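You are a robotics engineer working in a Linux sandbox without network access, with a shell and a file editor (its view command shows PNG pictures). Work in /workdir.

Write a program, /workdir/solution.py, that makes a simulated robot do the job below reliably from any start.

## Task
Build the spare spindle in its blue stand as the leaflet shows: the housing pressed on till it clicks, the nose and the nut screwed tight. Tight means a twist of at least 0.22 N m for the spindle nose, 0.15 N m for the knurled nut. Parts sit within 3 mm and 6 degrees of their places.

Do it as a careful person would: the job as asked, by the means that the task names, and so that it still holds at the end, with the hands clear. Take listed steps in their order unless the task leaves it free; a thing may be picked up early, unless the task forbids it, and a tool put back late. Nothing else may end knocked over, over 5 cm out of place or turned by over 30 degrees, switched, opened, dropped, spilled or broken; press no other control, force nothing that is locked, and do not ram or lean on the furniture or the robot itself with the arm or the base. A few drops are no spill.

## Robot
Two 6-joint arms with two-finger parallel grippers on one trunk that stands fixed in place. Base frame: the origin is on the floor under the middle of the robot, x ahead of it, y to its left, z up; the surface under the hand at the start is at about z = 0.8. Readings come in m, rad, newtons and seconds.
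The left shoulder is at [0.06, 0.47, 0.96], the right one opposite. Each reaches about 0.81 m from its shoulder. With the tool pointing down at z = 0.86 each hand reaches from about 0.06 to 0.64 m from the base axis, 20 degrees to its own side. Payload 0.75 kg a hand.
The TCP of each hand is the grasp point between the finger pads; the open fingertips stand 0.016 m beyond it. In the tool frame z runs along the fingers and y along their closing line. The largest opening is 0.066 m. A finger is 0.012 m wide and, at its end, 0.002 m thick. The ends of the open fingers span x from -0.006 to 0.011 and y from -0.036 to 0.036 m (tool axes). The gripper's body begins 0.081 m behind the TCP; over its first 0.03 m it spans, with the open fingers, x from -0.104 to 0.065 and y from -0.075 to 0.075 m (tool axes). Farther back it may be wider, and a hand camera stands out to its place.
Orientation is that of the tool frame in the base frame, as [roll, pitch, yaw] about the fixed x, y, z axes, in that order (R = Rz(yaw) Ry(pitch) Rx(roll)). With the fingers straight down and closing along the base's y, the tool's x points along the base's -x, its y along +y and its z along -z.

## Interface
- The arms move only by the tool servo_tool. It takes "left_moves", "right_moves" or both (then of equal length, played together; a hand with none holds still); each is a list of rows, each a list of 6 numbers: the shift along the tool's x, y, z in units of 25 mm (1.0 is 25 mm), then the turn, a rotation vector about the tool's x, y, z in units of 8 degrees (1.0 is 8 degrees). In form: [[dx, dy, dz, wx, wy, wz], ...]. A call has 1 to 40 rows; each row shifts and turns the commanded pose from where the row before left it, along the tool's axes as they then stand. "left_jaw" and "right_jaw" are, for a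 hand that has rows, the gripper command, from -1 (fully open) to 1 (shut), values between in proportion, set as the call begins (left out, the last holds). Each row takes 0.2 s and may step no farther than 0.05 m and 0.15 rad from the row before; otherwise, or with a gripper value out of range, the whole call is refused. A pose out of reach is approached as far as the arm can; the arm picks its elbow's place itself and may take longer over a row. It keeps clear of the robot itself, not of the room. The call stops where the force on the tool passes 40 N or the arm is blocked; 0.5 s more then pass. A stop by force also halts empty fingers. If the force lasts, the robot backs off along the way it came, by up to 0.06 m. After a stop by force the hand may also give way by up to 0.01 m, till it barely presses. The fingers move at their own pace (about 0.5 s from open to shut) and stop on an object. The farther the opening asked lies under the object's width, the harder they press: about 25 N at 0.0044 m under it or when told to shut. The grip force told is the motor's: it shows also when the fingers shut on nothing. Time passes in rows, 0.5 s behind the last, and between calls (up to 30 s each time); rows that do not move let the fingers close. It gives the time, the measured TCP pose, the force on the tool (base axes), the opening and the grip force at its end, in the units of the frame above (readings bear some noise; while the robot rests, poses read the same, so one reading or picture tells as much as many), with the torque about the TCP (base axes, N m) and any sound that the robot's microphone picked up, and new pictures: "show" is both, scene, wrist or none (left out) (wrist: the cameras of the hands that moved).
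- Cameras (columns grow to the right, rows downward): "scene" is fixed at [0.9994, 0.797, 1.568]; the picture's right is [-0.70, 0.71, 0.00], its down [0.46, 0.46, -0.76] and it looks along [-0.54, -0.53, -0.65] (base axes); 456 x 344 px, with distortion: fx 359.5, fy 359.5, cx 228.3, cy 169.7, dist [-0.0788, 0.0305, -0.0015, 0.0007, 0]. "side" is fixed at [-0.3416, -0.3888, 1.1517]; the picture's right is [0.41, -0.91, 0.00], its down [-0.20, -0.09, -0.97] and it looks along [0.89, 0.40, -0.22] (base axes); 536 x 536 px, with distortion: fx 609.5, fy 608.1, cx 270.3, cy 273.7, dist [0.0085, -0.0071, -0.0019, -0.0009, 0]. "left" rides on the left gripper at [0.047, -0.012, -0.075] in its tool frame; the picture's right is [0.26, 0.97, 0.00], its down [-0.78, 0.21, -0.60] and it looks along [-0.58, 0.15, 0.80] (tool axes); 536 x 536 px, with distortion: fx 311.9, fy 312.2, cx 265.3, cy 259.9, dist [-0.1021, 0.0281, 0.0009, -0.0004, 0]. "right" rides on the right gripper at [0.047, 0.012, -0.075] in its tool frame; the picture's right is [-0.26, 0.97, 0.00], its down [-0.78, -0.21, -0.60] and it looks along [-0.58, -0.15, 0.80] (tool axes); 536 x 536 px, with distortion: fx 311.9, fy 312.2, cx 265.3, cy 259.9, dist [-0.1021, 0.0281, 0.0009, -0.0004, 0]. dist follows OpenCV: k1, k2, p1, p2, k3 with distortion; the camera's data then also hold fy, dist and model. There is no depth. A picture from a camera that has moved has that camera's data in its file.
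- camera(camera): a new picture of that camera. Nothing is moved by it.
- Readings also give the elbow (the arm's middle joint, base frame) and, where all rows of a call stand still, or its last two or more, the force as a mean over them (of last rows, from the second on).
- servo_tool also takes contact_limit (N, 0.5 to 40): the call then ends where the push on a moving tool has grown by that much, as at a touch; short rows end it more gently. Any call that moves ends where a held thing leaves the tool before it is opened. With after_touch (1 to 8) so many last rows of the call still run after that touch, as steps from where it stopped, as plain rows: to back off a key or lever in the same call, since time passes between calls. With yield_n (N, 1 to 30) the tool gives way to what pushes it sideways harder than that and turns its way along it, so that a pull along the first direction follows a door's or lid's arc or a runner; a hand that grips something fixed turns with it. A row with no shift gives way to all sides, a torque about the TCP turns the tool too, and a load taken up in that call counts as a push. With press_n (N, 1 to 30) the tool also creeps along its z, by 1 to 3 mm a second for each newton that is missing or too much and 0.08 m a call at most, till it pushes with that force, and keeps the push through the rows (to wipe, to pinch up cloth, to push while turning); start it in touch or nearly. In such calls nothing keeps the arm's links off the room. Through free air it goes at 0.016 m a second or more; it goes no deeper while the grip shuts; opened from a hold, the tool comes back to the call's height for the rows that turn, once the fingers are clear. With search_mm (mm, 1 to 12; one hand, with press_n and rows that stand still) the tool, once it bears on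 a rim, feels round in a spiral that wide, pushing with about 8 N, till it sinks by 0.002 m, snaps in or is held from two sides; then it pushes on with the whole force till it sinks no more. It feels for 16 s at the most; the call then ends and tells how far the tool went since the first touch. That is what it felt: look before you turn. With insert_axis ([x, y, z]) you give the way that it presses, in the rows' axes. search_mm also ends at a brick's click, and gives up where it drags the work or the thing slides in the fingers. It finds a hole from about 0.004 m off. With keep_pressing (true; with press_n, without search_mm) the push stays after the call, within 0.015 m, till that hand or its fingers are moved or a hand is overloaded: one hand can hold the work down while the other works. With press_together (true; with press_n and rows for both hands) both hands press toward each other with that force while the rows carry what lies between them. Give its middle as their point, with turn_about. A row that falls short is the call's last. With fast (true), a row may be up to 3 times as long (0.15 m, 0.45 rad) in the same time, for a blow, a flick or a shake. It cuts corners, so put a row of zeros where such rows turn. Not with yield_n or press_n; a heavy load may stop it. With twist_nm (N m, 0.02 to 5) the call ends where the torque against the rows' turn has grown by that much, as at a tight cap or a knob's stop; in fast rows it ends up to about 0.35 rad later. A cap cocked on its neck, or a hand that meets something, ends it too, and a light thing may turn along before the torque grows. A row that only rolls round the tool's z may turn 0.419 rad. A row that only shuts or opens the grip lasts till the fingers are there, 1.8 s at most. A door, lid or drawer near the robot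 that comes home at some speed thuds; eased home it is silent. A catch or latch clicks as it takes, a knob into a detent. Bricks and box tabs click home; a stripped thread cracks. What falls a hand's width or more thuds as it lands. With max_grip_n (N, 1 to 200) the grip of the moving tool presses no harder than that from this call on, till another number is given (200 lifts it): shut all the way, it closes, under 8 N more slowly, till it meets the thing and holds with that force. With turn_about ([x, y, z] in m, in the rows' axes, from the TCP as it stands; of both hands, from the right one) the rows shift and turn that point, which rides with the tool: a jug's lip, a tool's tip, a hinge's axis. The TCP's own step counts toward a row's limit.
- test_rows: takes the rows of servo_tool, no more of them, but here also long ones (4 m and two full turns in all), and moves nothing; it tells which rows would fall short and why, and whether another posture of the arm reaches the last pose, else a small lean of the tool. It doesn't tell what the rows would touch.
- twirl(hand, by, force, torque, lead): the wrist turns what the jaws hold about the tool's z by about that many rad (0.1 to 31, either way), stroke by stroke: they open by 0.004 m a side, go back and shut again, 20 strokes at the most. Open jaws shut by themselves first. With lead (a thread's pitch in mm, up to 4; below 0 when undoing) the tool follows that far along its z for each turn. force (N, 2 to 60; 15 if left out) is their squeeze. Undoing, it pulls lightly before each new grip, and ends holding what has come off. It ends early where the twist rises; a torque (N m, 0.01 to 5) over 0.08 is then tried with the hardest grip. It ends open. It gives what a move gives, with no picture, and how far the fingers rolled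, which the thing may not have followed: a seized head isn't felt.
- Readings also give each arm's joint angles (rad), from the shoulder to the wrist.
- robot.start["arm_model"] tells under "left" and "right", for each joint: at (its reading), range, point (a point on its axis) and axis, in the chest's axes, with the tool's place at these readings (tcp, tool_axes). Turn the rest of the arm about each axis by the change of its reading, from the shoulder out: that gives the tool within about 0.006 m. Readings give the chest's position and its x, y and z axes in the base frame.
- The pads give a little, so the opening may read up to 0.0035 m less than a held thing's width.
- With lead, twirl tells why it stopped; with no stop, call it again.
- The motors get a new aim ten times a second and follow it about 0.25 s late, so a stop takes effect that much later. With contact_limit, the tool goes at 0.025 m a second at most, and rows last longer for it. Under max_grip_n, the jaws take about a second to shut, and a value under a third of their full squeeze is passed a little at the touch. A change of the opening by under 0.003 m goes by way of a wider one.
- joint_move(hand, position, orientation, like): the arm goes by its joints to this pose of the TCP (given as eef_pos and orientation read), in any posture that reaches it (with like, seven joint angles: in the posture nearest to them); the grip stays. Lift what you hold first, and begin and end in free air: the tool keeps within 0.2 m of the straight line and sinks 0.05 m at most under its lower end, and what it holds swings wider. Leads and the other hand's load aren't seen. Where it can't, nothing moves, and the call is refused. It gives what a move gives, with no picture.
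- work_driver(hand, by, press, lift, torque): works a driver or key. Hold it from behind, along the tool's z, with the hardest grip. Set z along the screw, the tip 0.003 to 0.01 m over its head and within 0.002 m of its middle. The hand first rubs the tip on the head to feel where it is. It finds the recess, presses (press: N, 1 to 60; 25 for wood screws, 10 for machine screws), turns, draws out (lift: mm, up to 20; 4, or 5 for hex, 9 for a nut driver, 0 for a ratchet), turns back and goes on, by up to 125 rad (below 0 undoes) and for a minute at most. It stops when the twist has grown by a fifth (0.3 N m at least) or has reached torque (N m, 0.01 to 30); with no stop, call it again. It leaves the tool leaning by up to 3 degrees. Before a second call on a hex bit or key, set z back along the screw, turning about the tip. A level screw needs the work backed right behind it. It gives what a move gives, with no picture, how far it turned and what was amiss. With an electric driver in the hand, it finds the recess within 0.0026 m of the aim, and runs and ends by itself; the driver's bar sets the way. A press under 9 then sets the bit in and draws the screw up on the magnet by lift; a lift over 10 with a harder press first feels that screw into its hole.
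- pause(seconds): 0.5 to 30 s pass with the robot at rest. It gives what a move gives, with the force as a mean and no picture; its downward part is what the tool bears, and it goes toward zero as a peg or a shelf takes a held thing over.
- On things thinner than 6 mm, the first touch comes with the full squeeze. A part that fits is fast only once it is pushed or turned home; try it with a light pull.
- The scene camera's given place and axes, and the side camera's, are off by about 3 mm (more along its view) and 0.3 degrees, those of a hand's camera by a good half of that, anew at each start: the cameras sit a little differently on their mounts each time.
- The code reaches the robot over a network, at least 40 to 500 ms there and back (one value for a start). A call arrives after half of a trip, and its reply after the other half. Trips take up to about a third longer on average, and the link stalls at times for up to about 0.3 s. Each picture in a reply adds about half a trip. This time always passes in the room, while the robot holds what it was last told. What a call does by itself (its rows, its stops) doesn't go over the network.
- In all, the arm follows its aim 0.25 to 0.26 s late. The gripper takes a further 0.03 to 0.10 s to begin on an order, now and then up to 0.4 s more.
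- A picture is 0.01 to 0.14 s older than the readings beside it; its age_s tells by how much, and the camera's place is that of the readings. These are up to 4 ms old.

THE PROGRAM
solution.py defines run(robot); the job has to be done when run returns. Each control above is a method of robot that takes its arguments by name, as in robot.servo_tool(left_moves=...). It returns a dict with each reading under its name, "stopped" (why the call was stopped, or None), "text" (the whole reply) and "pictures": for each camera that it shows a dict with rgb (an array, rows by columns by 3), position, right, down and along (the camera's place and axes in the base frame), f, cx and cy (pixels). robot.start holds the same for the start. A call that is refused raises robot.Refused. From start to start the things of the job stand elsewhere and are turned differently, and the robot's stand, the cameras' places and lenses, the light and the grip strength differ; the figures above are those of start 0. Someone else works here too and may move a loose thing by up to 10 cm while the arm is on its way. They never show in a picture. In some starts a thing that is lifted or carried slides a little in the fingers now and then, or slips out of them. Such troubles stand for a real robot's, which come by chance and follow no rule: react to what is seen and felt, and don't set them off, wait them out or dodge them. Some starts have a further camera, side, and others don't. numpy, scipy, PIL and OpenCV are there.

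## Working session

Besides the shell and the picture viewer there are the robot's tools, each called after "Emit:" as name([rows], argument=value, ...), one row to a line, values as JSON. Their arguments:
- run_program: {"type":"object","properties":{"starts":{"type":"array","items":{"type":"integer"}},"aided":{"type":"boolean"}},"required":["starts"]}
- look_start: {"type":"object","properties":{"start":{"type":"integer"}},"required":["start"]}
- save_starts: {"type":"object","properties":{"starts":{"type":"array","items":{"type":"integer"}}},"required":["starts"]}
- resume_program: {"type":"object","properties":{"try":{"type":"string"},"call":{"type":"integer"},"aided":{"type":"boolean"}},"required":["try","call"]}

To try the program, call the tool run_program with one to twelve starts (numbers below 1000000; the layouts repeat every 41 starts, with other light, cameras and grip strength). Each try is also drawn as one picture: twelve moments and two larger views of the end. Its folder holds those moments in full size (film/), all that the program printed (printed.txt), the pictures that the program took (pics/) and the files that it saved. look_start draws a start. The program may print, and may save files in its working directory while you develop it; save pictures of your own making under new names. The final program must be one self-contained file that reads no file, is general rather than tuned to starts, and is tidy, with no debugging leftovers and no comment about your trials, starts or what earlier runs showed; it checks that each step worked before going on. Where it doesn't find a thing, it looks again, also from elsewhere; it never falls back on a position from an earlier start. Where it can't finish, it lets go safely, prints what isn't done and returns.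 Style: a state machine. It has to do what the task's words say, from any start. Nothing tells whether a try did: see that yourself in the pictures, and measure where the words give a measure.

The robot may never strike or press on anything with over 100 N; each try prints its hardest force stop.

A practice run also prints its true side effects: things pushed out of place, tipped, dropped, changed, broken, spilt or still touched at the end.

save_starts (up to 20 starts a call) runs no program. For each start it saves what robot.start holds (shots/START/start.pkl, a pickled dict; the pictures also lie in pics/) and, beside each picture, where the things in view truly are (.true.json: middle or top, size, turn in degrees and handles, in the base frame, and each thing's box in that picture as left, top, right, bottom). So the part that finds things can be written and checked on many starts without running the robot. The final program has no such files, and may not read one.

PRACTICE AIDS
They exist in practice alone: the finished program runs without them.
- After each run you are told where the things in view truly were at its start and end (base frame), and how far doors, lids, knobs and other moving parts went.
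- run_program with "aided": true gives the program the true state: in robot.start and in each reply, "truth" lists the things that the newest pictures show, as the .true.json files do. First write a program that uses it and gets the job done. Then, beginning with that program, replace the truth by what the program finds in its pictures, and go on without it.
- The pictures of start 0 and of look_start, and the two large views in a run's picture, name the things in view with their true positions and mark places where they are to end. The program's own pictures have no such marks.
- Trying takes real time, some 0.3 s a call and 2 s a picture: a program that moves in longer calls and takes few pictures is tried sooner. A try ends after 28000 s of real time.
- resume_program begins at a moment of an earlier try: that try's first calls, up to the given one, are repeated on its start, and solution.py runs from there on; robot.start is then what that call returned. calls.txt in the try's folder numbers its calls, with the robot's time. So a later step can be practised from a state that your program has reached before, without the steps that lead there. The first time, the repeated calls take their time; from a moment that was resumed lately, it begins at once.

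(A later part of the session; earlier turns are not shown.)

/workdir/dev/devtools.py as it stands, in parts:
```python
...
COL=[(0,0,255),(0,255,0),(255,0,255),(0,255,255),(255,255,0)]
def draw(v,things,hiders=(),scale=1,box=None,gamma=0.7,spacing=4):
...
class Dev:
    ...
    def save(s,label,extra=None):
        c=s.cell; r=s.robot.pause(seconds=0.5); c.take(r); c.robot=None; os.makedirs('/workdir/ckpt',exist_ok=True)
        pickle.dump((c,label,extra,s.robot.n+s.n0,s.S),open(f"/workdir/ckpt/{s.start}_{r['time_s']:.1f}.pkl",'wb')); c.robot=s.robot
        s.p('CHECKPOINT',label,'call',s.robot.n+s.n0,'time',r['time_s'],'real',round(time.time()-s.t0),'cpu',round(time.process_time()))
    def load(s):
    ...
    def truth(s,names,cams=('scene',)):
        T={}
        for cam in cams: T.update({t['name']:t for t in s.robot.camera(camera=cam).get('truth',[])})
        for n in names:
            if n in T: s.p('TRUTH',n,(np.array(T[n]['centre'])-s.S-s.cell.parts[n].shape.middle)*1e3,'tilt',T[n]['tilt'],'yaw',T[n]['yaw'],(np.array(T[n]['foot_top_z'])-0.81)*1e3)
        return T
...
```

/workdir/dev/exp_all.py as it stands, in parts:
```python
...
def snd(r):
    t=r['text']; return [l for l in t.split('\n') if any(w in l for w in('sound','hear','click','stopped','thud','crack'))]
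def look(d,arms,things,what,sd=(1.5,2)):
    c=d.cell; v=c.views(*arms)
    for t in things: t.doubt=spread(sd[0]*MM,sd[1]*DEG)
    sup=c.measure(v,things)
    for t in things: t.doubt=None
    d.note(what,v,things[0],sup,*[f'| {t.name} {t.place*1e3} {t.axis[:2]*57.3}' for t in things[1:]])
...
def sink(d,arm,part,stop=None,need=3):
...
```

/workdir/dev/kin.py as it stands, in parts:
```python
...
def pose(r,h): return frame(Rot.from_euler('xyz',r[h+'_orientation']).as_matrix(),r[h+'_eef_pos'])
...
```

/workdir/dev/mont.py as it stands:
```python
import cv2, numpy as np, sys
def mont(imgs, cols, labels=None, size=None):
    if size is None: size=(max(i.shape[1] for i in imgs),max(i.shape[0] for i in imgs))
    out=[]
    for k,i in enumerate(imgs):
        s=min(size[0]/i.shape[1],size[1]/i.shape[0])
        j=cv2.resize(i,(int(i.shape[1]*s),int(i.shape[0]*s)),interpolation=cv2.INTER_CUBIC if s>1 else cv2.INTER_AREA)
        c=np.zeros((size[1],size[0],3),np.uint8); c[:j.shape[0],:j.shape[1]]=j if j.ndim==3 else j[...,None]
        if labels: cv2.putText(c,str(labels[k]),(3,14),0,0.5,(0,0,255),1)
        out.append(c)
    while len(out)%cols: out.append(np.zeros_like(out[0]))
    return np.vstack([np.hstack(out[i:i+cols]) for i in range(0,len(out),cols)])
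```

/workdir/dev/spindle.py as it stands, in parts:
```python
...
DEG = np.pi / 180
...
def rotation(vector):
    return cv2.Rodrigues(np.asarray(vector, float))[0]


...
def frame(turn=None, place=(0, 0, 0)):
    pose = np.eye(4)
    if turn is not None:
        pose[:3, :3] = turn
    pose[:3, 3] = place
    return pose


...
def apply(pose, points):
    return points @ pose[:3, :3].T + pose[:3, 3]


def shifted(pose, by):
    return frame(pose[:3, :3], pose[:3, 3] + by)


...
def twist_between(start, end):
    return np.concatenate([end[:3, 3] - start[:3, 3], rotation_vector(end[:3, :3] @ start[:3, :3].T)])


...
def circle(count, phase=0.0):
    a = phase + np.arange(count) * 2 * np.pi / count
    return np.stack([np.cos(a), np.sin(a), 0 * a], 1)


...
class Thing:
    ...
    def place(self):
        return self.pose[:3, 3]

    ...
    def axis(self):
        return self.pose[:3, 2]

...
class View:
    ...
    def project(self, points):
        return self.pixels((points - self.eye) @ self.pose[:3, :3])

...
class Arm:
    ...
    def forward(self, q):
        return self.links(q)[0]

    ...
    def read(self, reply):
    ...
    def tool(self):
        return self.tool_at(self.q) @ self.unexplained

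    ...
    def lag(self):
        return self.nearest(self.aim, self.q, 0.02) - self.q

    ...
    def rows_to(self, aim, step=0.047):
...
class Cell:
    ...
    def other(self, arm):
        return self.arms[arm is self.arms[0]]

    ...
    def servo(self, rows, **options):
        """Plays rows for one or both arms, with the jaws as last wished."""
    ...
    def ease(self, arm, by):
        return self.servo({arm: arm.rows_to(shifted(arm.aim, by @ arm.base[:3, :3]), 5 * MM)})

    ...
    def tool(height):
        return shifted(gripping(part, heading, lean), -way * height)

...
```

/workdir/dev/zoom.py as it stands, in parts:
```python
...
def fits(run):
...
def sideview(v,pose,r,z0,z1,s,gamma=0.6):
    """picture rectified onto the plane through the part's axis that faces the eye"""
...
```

View /workdir/v/a.png

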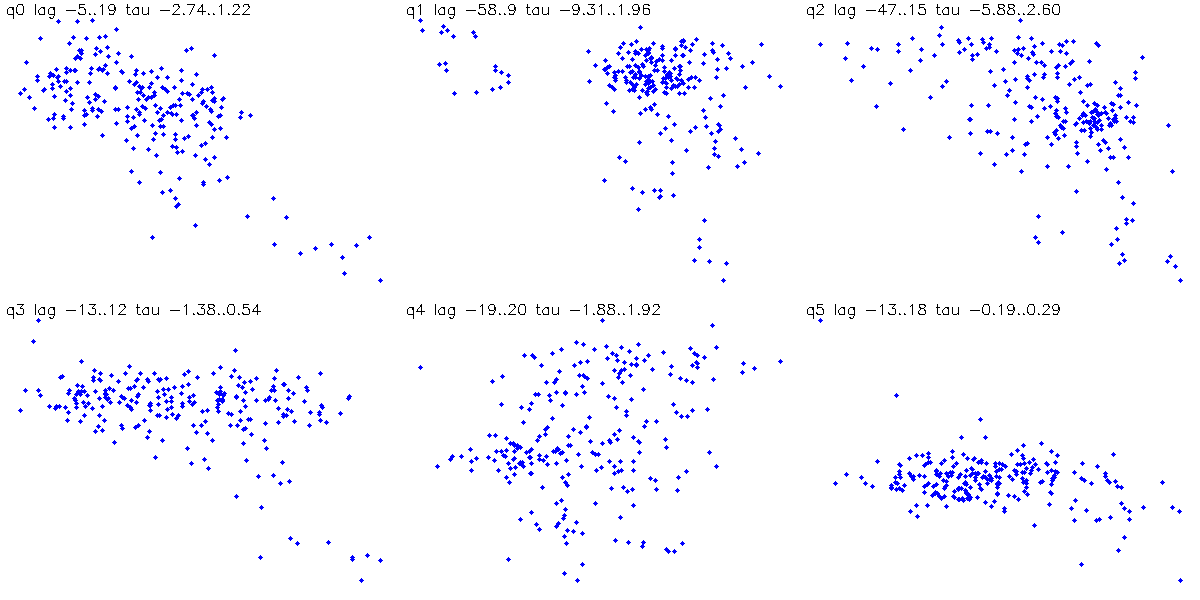

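```bash
cd /workdir/dev; cat > t28.py <<'E'
from devtools import *
import glob
L=load('/workdir/runs/027_start7/log.pkl',False); c=pickle.load(open('/workdir/ckpt/7_769.9.pkl','rb'))[0]; a=c.arms[1]; side='right'
for e in L[1:]:
    if e['name']!='servo_tool': continue
    R=np.array(e['kw'].get(side+'_moves',[]))
    for r in R: a.aim=a.aim@frame(rotation(r[3:]*8*DEG),r[:3]*0.025)
    a.read(e['r']); extra=[l for l in e['r']['text'].split('\n') if ':' not in l or not any(w in l for w in('left_','right_','chest','time_s','allow'))]
    if 16<e['n']<46: print(e['n'],len(R),np.abs(R[:,:3]).max().round(2),(a.lag()*1e3).round(0),(twist_between(a.forward(a.q),a.aim)*1e3).round(0),a.force,extra)
print(L[5]['r'].keys())
E
python t28.py | sed 's/  */ /g'
```

```text
17 21 0.67 [ 6. -52. 4. -6. -9. 14.] [ -2. 2. 28. 46. -33. -6.] [4.6 6.4 2. ] []
18 21 0.75 [ 10. -7. -12. -1. 3. 14.] [ -3. 5. 7. 19. -10. -4.] [-0.3 -6. 1. ] []
19 1 0.13 [ 5. -10. -14. -2. 5. -5.] [ -1. 3. 10. 14. -10. 8.] [-1.3 -6.8 0.1] []
20 1 0.0 [ 6. -10. -11. -9. 4. 2.] [ -0. 3. 10. 13. -17. 3.] [-0.6 -2.5 0.3] []
22 40 0.82 [ -1. -15. -6. 10. -7. -6.] [ 1. 3. 11. 27. -14. 2.] [-5.6 -4.7 -1.2] []
23 1 0.01 [ -1. -5. -28. 8. 11. -6.] [ 2. 3. 12. 23. -12. 8.] [-6.2 -4.7 -0.1] []
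24 1 0.0 [ 1. -15. -9. 2. -5. -1.] [ 1. 2. 11. 21. -19. -1.] [-3.1 -2.6 3.3] []
26 21 0.69 [ 5. -44. -8. -6. -3. 8.] [ -0. 3. 28. 43. -35. -0.] [4.3 4.8 2. ] []
27 21 0.75 [ 8. 3. -25. -4. 11. 9.] [ -2. 5. 7. 13. -10. -5.] [-2.2 -6.2 1.5] []
28 1 0.14 [ 5. -10. -18. 0. 4. -3.] [ -1. 4. 11. 20. -11. 6.] [-1.5 -6.7 0.5] []
29 1 0.0 [ 5. -9. -19. -6. 3. -3.] [ 0. 4. 12. 19. -18. 7.] [-3.1 -6.6 -1.8] []
31 40 0.8 [ 0. -3. -30. 6. 10. 2.] [ 2. 4. 11. 21. -11. 1.] [-4.1 -4.1 -0.4] []
32 2 0.01 [ -1. -3. -31. 6. 14. 1.] [ 2. 3. 12. 20. -11. 3.] [-5.7 -5.7 -1.6] []
33 1 0.0 [ 1. -9. -20. 2. 1. 4.] [ 2. 3. 12. 20. -17. -2.] [-6.1 -5.6 0.2] []
35 21 0.68 [ 7. -43. -12. -8. 2. 13.] [ -1. 4. 29. 41. -33. -3.] [5.1 5.4 1.8] []
36 21 0.76 [ 9. -4. -15. -7. 1. 7.] [ -2. 5. 7. 15. -15. 2.] [-1.8 -6.4 2.3] []
37 1 0.04 [ 5. -4. -15. -0. 3. 2.] [-1. 4. 7. 15. -8. 2.] [ 1.1 -0.3 5. ] []
38 1 0.0 [ 5. -5. -21. -10. 2. 1.] [ 1. 4. 10. 17. -20. 3.] [-3.4 -5.4 -0.8] []
40 40 0.84 [ 2. -1. -35. 2. 11. 4.] [ 3. 5. 12. 20. -15. 2.] [-2.3 -1.8 0.4] []
41 2 0.02 [ 0. -3. -34. 4. 9. -3.] [ 3. 4. 13. 24. -19. 6.] [-5. -4.4 -1.1] []
42 1 0.0 [ 2. -5. -33. -2. 7. 2.] [ 3. 4. 13. 21. -22. 2.] [-0.4 -1.1 4.6] []
44 21 0.66 [ 3. -41. -20. -5. 3. -1.] [ 2. 4. 30. 44. -38. 4.] [3.7 4.1 1.4] []
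45 21 0.77 [ 7. 7. -40. -6. 18. 3.] [ -0. 5. 9. 13. -14. -3.] [-2.2 -7.4 0.6] []
dict_keys(['stopped', 'text', 'time_s', 'left_eef_pos', 'left_orientation', 'left_force', 'left_mean force', 'left_torque', 'left_gripper_width', 'left_grip_force', 'left_joint angles', 'left_elbow', 'right_eef_pos', 'right_orientation', 'right_force', 'right_mean force', 'right_torque', 'right_gripper_width', 'right_grip_force', 'right_joint angles', 'right_elbow', "right joints allow a turn about the tool's z of", 'chest position', 'chest axes', 'truth', 'taken', 'pictures'])
```

```bash
cd /workdir; cat >> dev/exp_screw.py <<'E'
def wiggle(c,arm,r):
    centre=arm.aim; rows=[]
    for p in list(circle(8)*r)+[np.array([r,0,0]),np.zeros(3)]: rows+=arm.rows_to(shifted(centre,p))
    return c.servo({arm:rows})
def test4(robot):
    d=Dev(robot); st=d.load(); c=d.cell; arm=c.arms[1]; part=arm.held; o=c.other(arm)
    def rep(w): d.p(w,part.place*1e3,part.axis[:2]*57.3,'F',arm.force,'T',arm.torque,*snd(d.robot.last))
    c.ease(arm,UP*7*MM); rep('eased'); part.entry=0.207
    for k in range(3):
        z=part.place[2]
        for r in (1.5,3,4.5):
            wiggle(c,arm,r*MM); rep(f'wiggle {r}')
            if part.place[2]<z-1.2*MM: break
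        else: break
        owed=sink(d,arm,part); look(d,[arm,o],[part],'on'); d.truth([part.name,'long trimming burr'],[arm.side])
        c.ease(arm,UP*(owed-4*MM)); rep('eased')
        if part.place[2]<0.185: break
    d.save('nut on thread')
E
cat > solution.py <<'E'
import sys; sys.path.insert(0,'/workdir/dev')
from exp_screw import *
def run(robot): test4(robot)
E
```

```text
(no output)
```

Emit:
resume_program(try="029_start7", call=561, aided=true)

```text
start 7: the program ran to its end; ended at 1146 s after 5 calls; force stops 0; side effects: sp nut is still touched; picture: runs/030_start7/film.png
truly, at the start (base frame, m): rear cover middle [0.283, 0.266, 0.823], turned 98.0 degrees; small bearing middle [0.376, 0.225, 0.816], turned -14.0 degrees; rotor middle [0.475, 0.215, 0.89], turned -90.0 degrees; cooling fan middle [0.273, 0.09, 0.815], turned -75.0 degrees; large bearing middle [0.393, -0.133, 0.816], turned -151.0 degrees; dust ring middle [0.314, -0.127, 0.814], turned -127.0 degrees; brass collet middle [0.412, -0.181, 0.819], turned 104.0 degrees; long trimming burr middle [0.485, -0.23, 0.835], turned -90.0 degrees; motor housing middle [0.448, 0.094, 0.847], turned 39.0 degrees; spindle nose middle [0.46, -0.135, 0.828], turned -90.0 degrees; knurled nut middle [0.448, -0.282, 0.821], turned 179.0 degrees; spindle build stand middle [0.395, -0.01, 0.826], turned -90.0 degrees; spindle kit board middle [0.4, -0.01, 0.82], turned -90.0 degrees; toggle clamp lever middle [0.629, -0.097, 0.917], turned to -0.0 degrees (shut 0.0, open 62.0); carbon offcut middle [0.715, -0.279, 0.911], turned -90.0 degrees; toggle clamp arm middle [0.768, -0.097, 0.916], turned to 0.0 degrees (shut -1.0, open 100.0)
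truly, at the end (base frame, m): rear cover middle [0.394, -0.01, 0.848], turned -51.0 degrees; rotor middle [0.395, -0.011, 0.917], turned 169.0 degrees; dust ring middle [0.395, -0.01, 0.96], turned -115.0 degrees; brass collet middle [0.395, -0.01, 0.994], turned 123.0 degrees; long trimming burr middle [0.395, -0.01, 1.01], turned -33.0 degrees; motor housing middle [0.395, -0.01, 0.891], turned -148.0 degrees; spindle nose middle [0.395, -0.01, 0.937], turned 132.0 degrees; knurled nut middle [0.394, -0.009, 1.028], turned -110.0 degrees; spindle build stand middle [0.395, -0.011, 0.826], turned -90.0 degrees; spindle kit board middle [0.4, -0.01, 0.82], turned -90.0 degrees; toggle clamp lever middle [0.629, -0.097, 0.917], turned to -0.0 degrees (shut 0.0, open 62.0); black router burr middle [0.69, 0.181, 0.85], turned 0.0 degrees; toggle clamp arm middle [0.768, -0.097, 0.916], turned to 0.0 degrees (shut -1.0, open 100.0); collet nut middle [0.69, 0.208, 0.85], turned 0.0 degrees; carbon helmet shell middle [0.827, -0.088, 0.981], turned -90.0 degrees; carbon offcut middle [0.715, -0.279, 0.911], turned -90.0 degrees
truly, parts that move: toggle clamp lever turns from 0 (shut) to 62 (open) degrees: -0 at the start, -0 to -0 on the way, -0 at the end; toggle clamp arm turns from -1 (shut) to 100 (open) degrees: 0 at the start, 0 to 0 on the way, 0 at the end
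resuming /workdir/ckpt/7_1135.6.pkl 1135.5 on knurled nut
```

```bash
cd /workdir/runs/030_start7; cat notes.txt | grep -v "hand\|step\|glide [17]" | sed 's/  */ /g;s/lag.*//' | cut -c1-200; cd /workdir;  python - <<'E'
import sys; sys.path.insert(0,'/workdir/dev')
from zoom import *
F=fits('029'); G=fits('030'); n='knurled nut'; ims=[]
for e,side in ((F[8],'right'),(F[9],'right'),(F[11],'left'),(F[13],'left'),(G[1],'left')):
    ims.append(sideview(e['V'][side],e['things'][n],15,-30,45,10))
cv2.imwrite('v/a.png',np.hstack(ims))
E
```

```text
[562] eased [ -3.21 -0.18 208.31] [0.3 0.13] F [-4.2 -5.7 -3.2] T [ 0.08 -0.04 0.03]
[563] wiggle 1.5 [ -2.3 1.3 207.2] [0.3 0.14] F [0.6 0. 1.5] T [ 0. 0.03 -0.01]
[564] wiggle 3 [ -1.28 0.17 207.21] [0.05 0.17] F [-3. -4.4 0.1] T [ 0.1 -0.07 0. ]
[565] wiggle 4.5 [ -1.83 0.01 208.42] [0.14 0.11] F [-0.7 -1.2 0.1] T [ 0.01 0. -0.02]
[566] CHECKPOINT nut on thread call 566 time 1145.6 real 25 cpu 1Traceback (most recent call last):
  File "<stdin>", line 4, in <module>
KeyError: 1
```

View /workdir/v/a.png

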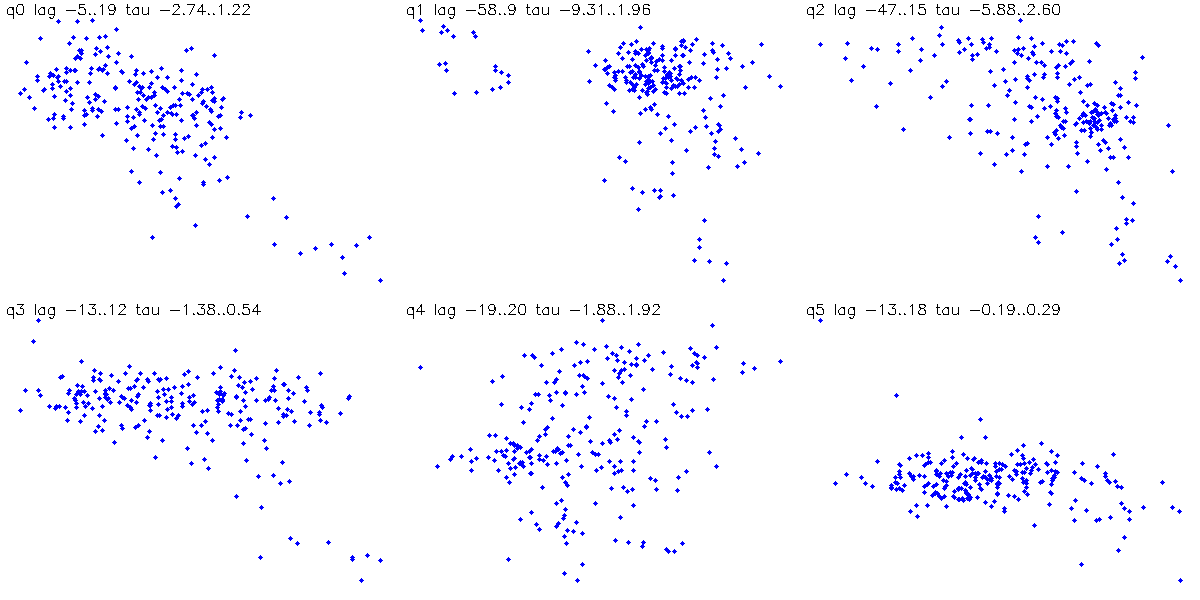

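```bash
cd /workdir; cat >> dev/exp_screw.py <<'E'
def extra(r): return [l for l in r['text'].split('\n') if ':' not in l or not any(w in l for w in('left_','right_','chest','time_s','allow'))]
def test5(robot):
    d=Dev(robot); st=d.load(); c=d.cell; arm=c.arms[1]; part=arm.held; o=c.other(arm)
    def rep(w): d.p(w,part.place*1e3,part.axis[:2]*57.3,'F',arm.force,'T',arm.torque,'lag',twist_between(arm.forward(arm.q),arm.aim)*1e3,extra(d.robot.last),d.robot.last['time_s'])
    c.ease(arm,UP*7*MM); rep('eased'); part.entry=0.207
    for k in range(2):
        down=[float(x) for x in -arm.tool[2,:3]]
        c.servo({arm:[[0.]*6]*3},press_n=6,search_mm=3,insert_axis=down); rep('search')
        c.servo({arm:[[0.]*6]*3}); rep('rest')
        look(d,[arm,o],[part],'on'); d.truth([part.name,'long trimming burr'],[arm.side])
        if part.place[2]<0.185: break
    d.save('nut on thread')
E
sed -i 's/test4(robot)/test5(robot)/' solution.py
```

```text
(no output)
```

Emit:
resume_program(try="029_start7", call=561, aided=true)

```text
start 7: the program ran to its end; ended at 1165 s after 10 calls; force stops 0; side effects: sp nut is still touched; picture: runs/031_start7/film.png
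truly, at the start (base frame, m): rear cover middle [0.283, 0.266, 0.823], turned 98.0 degrees; small bearing middle [0.376, 0.225, 0.816], turned -14.0 degrees; rotor middle [0.475, 0.215, 0.89], turned -90.0 degrees; cooling fan middle [0.273, 0.09, 0.815], turned -75.0 degrees; large bearing middle [0.393, -0.133, 0.816], turned -151.0 degrees; dust ring middle [0.314, -0.127, 0.814], turned -127.0 degrees; brass collet middle [0.412, -0.181, 0.819], turned 104.0 degrees; long trimming burr middle [0.485, -0.23, 0.835], turned -90.0 degrees; motor housing middle [0.448, 0.094, 0.847], turned 39.0 degrees; spindle nose middle [0.46, -0.135, 0.828], turned -90.0 degrees; knurled nut middle [0.448, -0.282, 0.821], turned 179.0 degrees; spindle build stand middle [0.395, -0.01, 0.826], turned -90.0 degrees; spindle kit board middle [0.4, -0.01, 0.82], turned -90.0 degrees; toggle clamp lever middle [0.629, -0.097, 0.917], turned to -0.0 degrees (shut 0.0, open 62.0); carbon offcut middle [0.715, -0.279, 0.911], turned -90.0 degrees; toggle clamp arm middle [0.768, -0.097, 0.916], turned to 0.0 degrees (shut -1.0, open 100.0)
truly, at the end (base frame, m): rear cover middle [0.395, -0.01, 0.848], turned -51.0 degrees; rotor middle [0.395, -0.01, 0.917], turned 169.0 degrees; dust ring middle [0.395, -0.01, 0.961], turned -115.0 degrees; brass collet middle [0.396, -0.009, 0.994], turned 150.0 degrees; long trimming burr middle [0.396, -0.009, 1.01], turned -32.0 degrees; motor housing middle [0.395, -0.01, 0.893], turned -148.0 degrees; spindle nose middle [0.395, -0.01, 0.938], turned 132.0 degrees; knurled nut middle [0.396, -0.009, 0.999], turned -111.0 degrees; spindle build stand middle [0.395, -0.011, 0.826], turned -90.0 degrees; spindle kit board middle [0.4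, -0.01, 0.82], turned -90.0 degrees; toggle clamp lever middle [0.629, -0.097, 0.917], turned to -0.0 degrees (shut 0.0, open 62.0); black router burr middle [0.69, 0.181, 0.85], turned 0.0 degrees; toggle clamp arm middle [0.768, -0.097, 0.916], turned to 0.0 degrees (shut -1.0, open 100.0); collet nut middle [0.69, 0.208, 0.85], turned 0.0 degrees; carbon offcut middle [0.715, -0.279, 0.911], turned -90.0 degrees; carbon helmet shell middle [0.827, -0.088, 0.981], turned -90.0 degrees
truly, parts that move: toggle clamp lever turns from 0 (shut) to 62 (open) degrees: -0 at the start, -0 to -0 on the way, -0 at the end; toggle clamp arm turns from -1 (shut) to 100 (open) degrees: 0 at the start, 0 to 0 on the way, 0 at the end
resuming /workdir/ckpt/7_1135.6.pkl 1135.5 on knurled nut
```

```bash
cd /workdir/runs/031_start7; cat notes.txt | sed 's/  */ /g' | cut -c1-420; cd /workdir; rm v/a.png;  python - <<'E'
import sys; sys.path.insert(0,'/workdir/dev')
from zoom import *
F=fits('029'); G=fits('031'); n='knurled nut'; ims=[]
for e,side in ((F[8],'right'),(F[9],'right'),(F[11],'left'),(F[13],'left'),(G[1],'left')):
    ims.append(sideview(e['V'][side],e['things'][n],15,-30,45,10))
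cv2.imwrite('v/a.png',np.hstack(ims))
E
```

```text
[562] eased [ -3.18 -0.15 208.63] [0.23 0.04] F [-4.2 -5.8 -3.2] T [ 0.08 -0.04 0.03] lag [ -1.21 1.89 13.28 18.91 -21.54 0.5 ] [] 1136.6
[563] search [ 1.86 2.34 187.59] [-0.15 -0.54] F [-0.4 1.3 2. ] T [-0.04 0.01 0.01] lag [ -1.55 1.01 23.27 34.17 -30.72 2.4 ] ['the right tool went since the first touch: [0.003, -0.0005, -0.0192]', 'stopped in row 3 (right hand): it sank and bears again, or is held from two sides; the commanded pose is now the measured one'] 1149.4
[564] rest [ 1.86 2.24 187.59] [-0.16 -0.54] F [-1.2 -0.1 0.5] T [-0.03 -0.02 -0.02] lag [ -1.55 1.11 23.27 34.17 -30.72 2.4 ] [] 1150.6
[565] #1 on knurled nut [ 2.63 2.68 187.76] tilt [ 0. -0.] stand:35/0.66 nut:123/0.73 nut:70/0.75
[566] TRUTH knurled nut [ 3. 2. 187.] tilt 1 yaw -110.0 [187. 209.]
[566] TRUTH long trimming burr [ 2. 2. 175.] tilt 4 yaw -31.0 [175. 225.]
[567] search [ 0.49 1.48 179.09] [-0.85 -0.93] F [-1.5 -0.5 0.1] T [-0.04 -0.06 0.01] lag [ -1.28 1.42 23.07 34.04 -30.39 2.74] ['the right tool went since the first touch: [-0.0031, -0.0026, -0.009]', 'stopped in row 3 (right hand): it sank and bears again, or is held from two sides; the commanded pose is now the measured one'] 1160.7
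[568] rest [ 0.49 1.58 179.09] [-0.85 -0.93] F [-1.5 -1.4 -1. ] T [-0.02 -0.05 -0.03] lag [ -1.28 1.32 23.07 34.04 -30.39 2.74] [] 1161.9
[569] #2 on knurled nut [ 0.25 0.9 179.21] tilt [-0.1 0.3] stand:41/0.66 nut:128/0.72 nut:69/0.72
[570] TRUTH knurled nut [ 1. 1. 178.] tilt 1 yaw -111.0 [178. 201.]
[570] TRUTH long trimming burr [ 1. 1. 175.] tilt 1 yaw -32.0 [175. 225.]
[571] CHECKPOINT nut on thread call 571 time 1164.8 real 94 cpu 3
```

View /workdir/v/a.png

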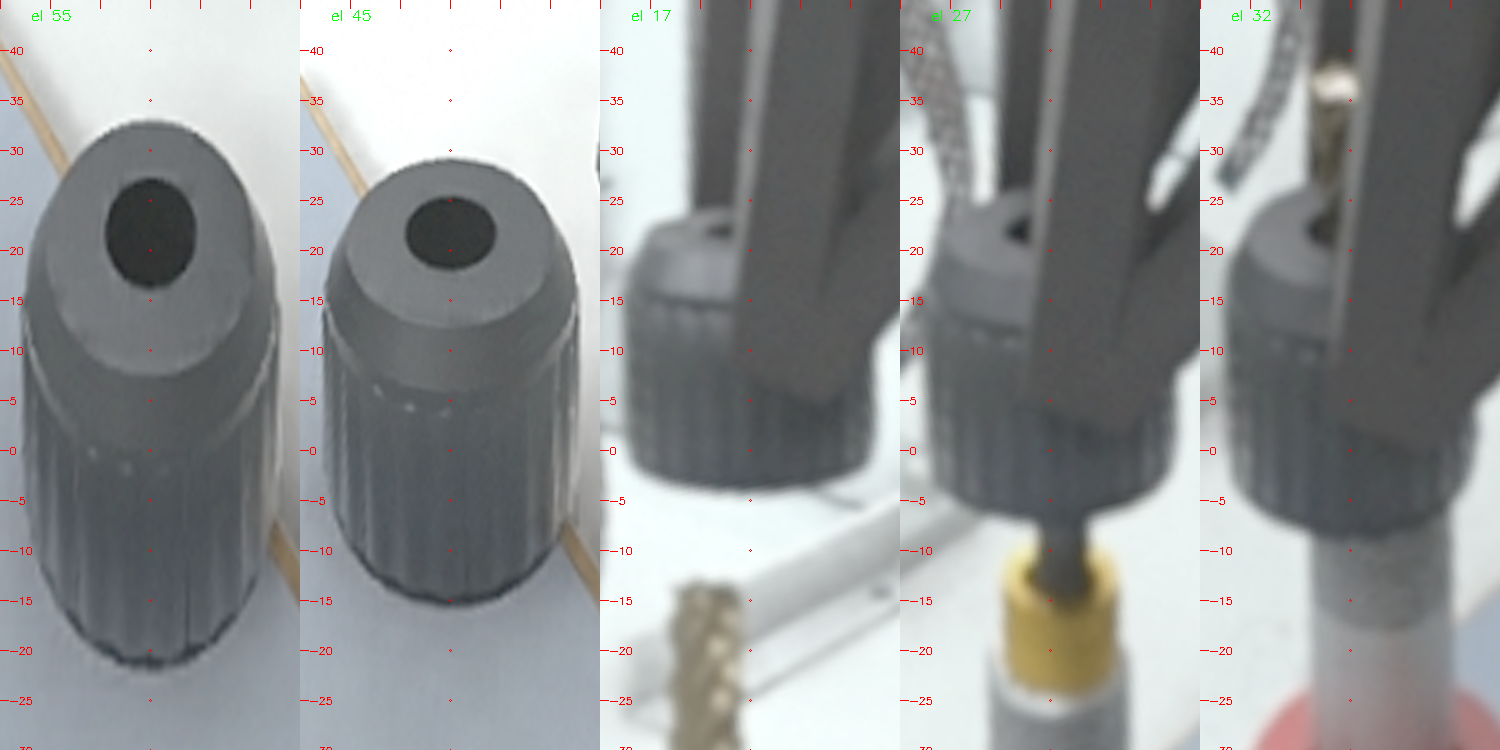

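```bash
cd /workdir; rm v/a.png; cat > dev/t29.py <<'E'
from zoom import *
B=[((-104,-55),(-23,23),(-128,-81)),((-60,-20),(-18,18),(-125,-95)),((-25,25),(-75,75),(-110,-81)),((30,65),(-35,35),(-100,-68)),((-45,45),(-45,45),(-235,-125))]
def wire(im,v,T,b,col,s):
    C=np.array(list(itertools.product(*b)))*MM
    for i in range(8):
        for j in range(i):
            if (C[i]!=C[j]).sum()==1:
                P=apply(T,np.linspace(C[i],C[j],12)); P=P[(P-v.eye)@v.pose[:3,2]>0.03]
                if len(P)>1: cv2.polylines(im,[(v.project(P)*s).astype(np.int32)],False,col,1,cv2.LINE_AA)
F=fits('022'); G=fits('029'); H=fits('028'); ims=[]
for e,side in ((F[3],'right'),(F[3],'left'),(G[7],'right'),(G[7],'left'),(H[7],'left'),(H[7],'right')):
    v=e['V'][side]; w=[w for s,w in e['V'].items() if s!=side][0]; im=draw(v,[],(),1,gamma=0.5)
    for k,b in enumerate(B): wire(im,v,w.tool,b,COL[k],1)
    ims.append(cv2.rotate(im,cv2.ROTATE_180))
cv2.imwrite('/workdir/v/a.png',mont(ims,3,['']*6))
E
cd dev; python t29.py
```

```text
(no output)
```

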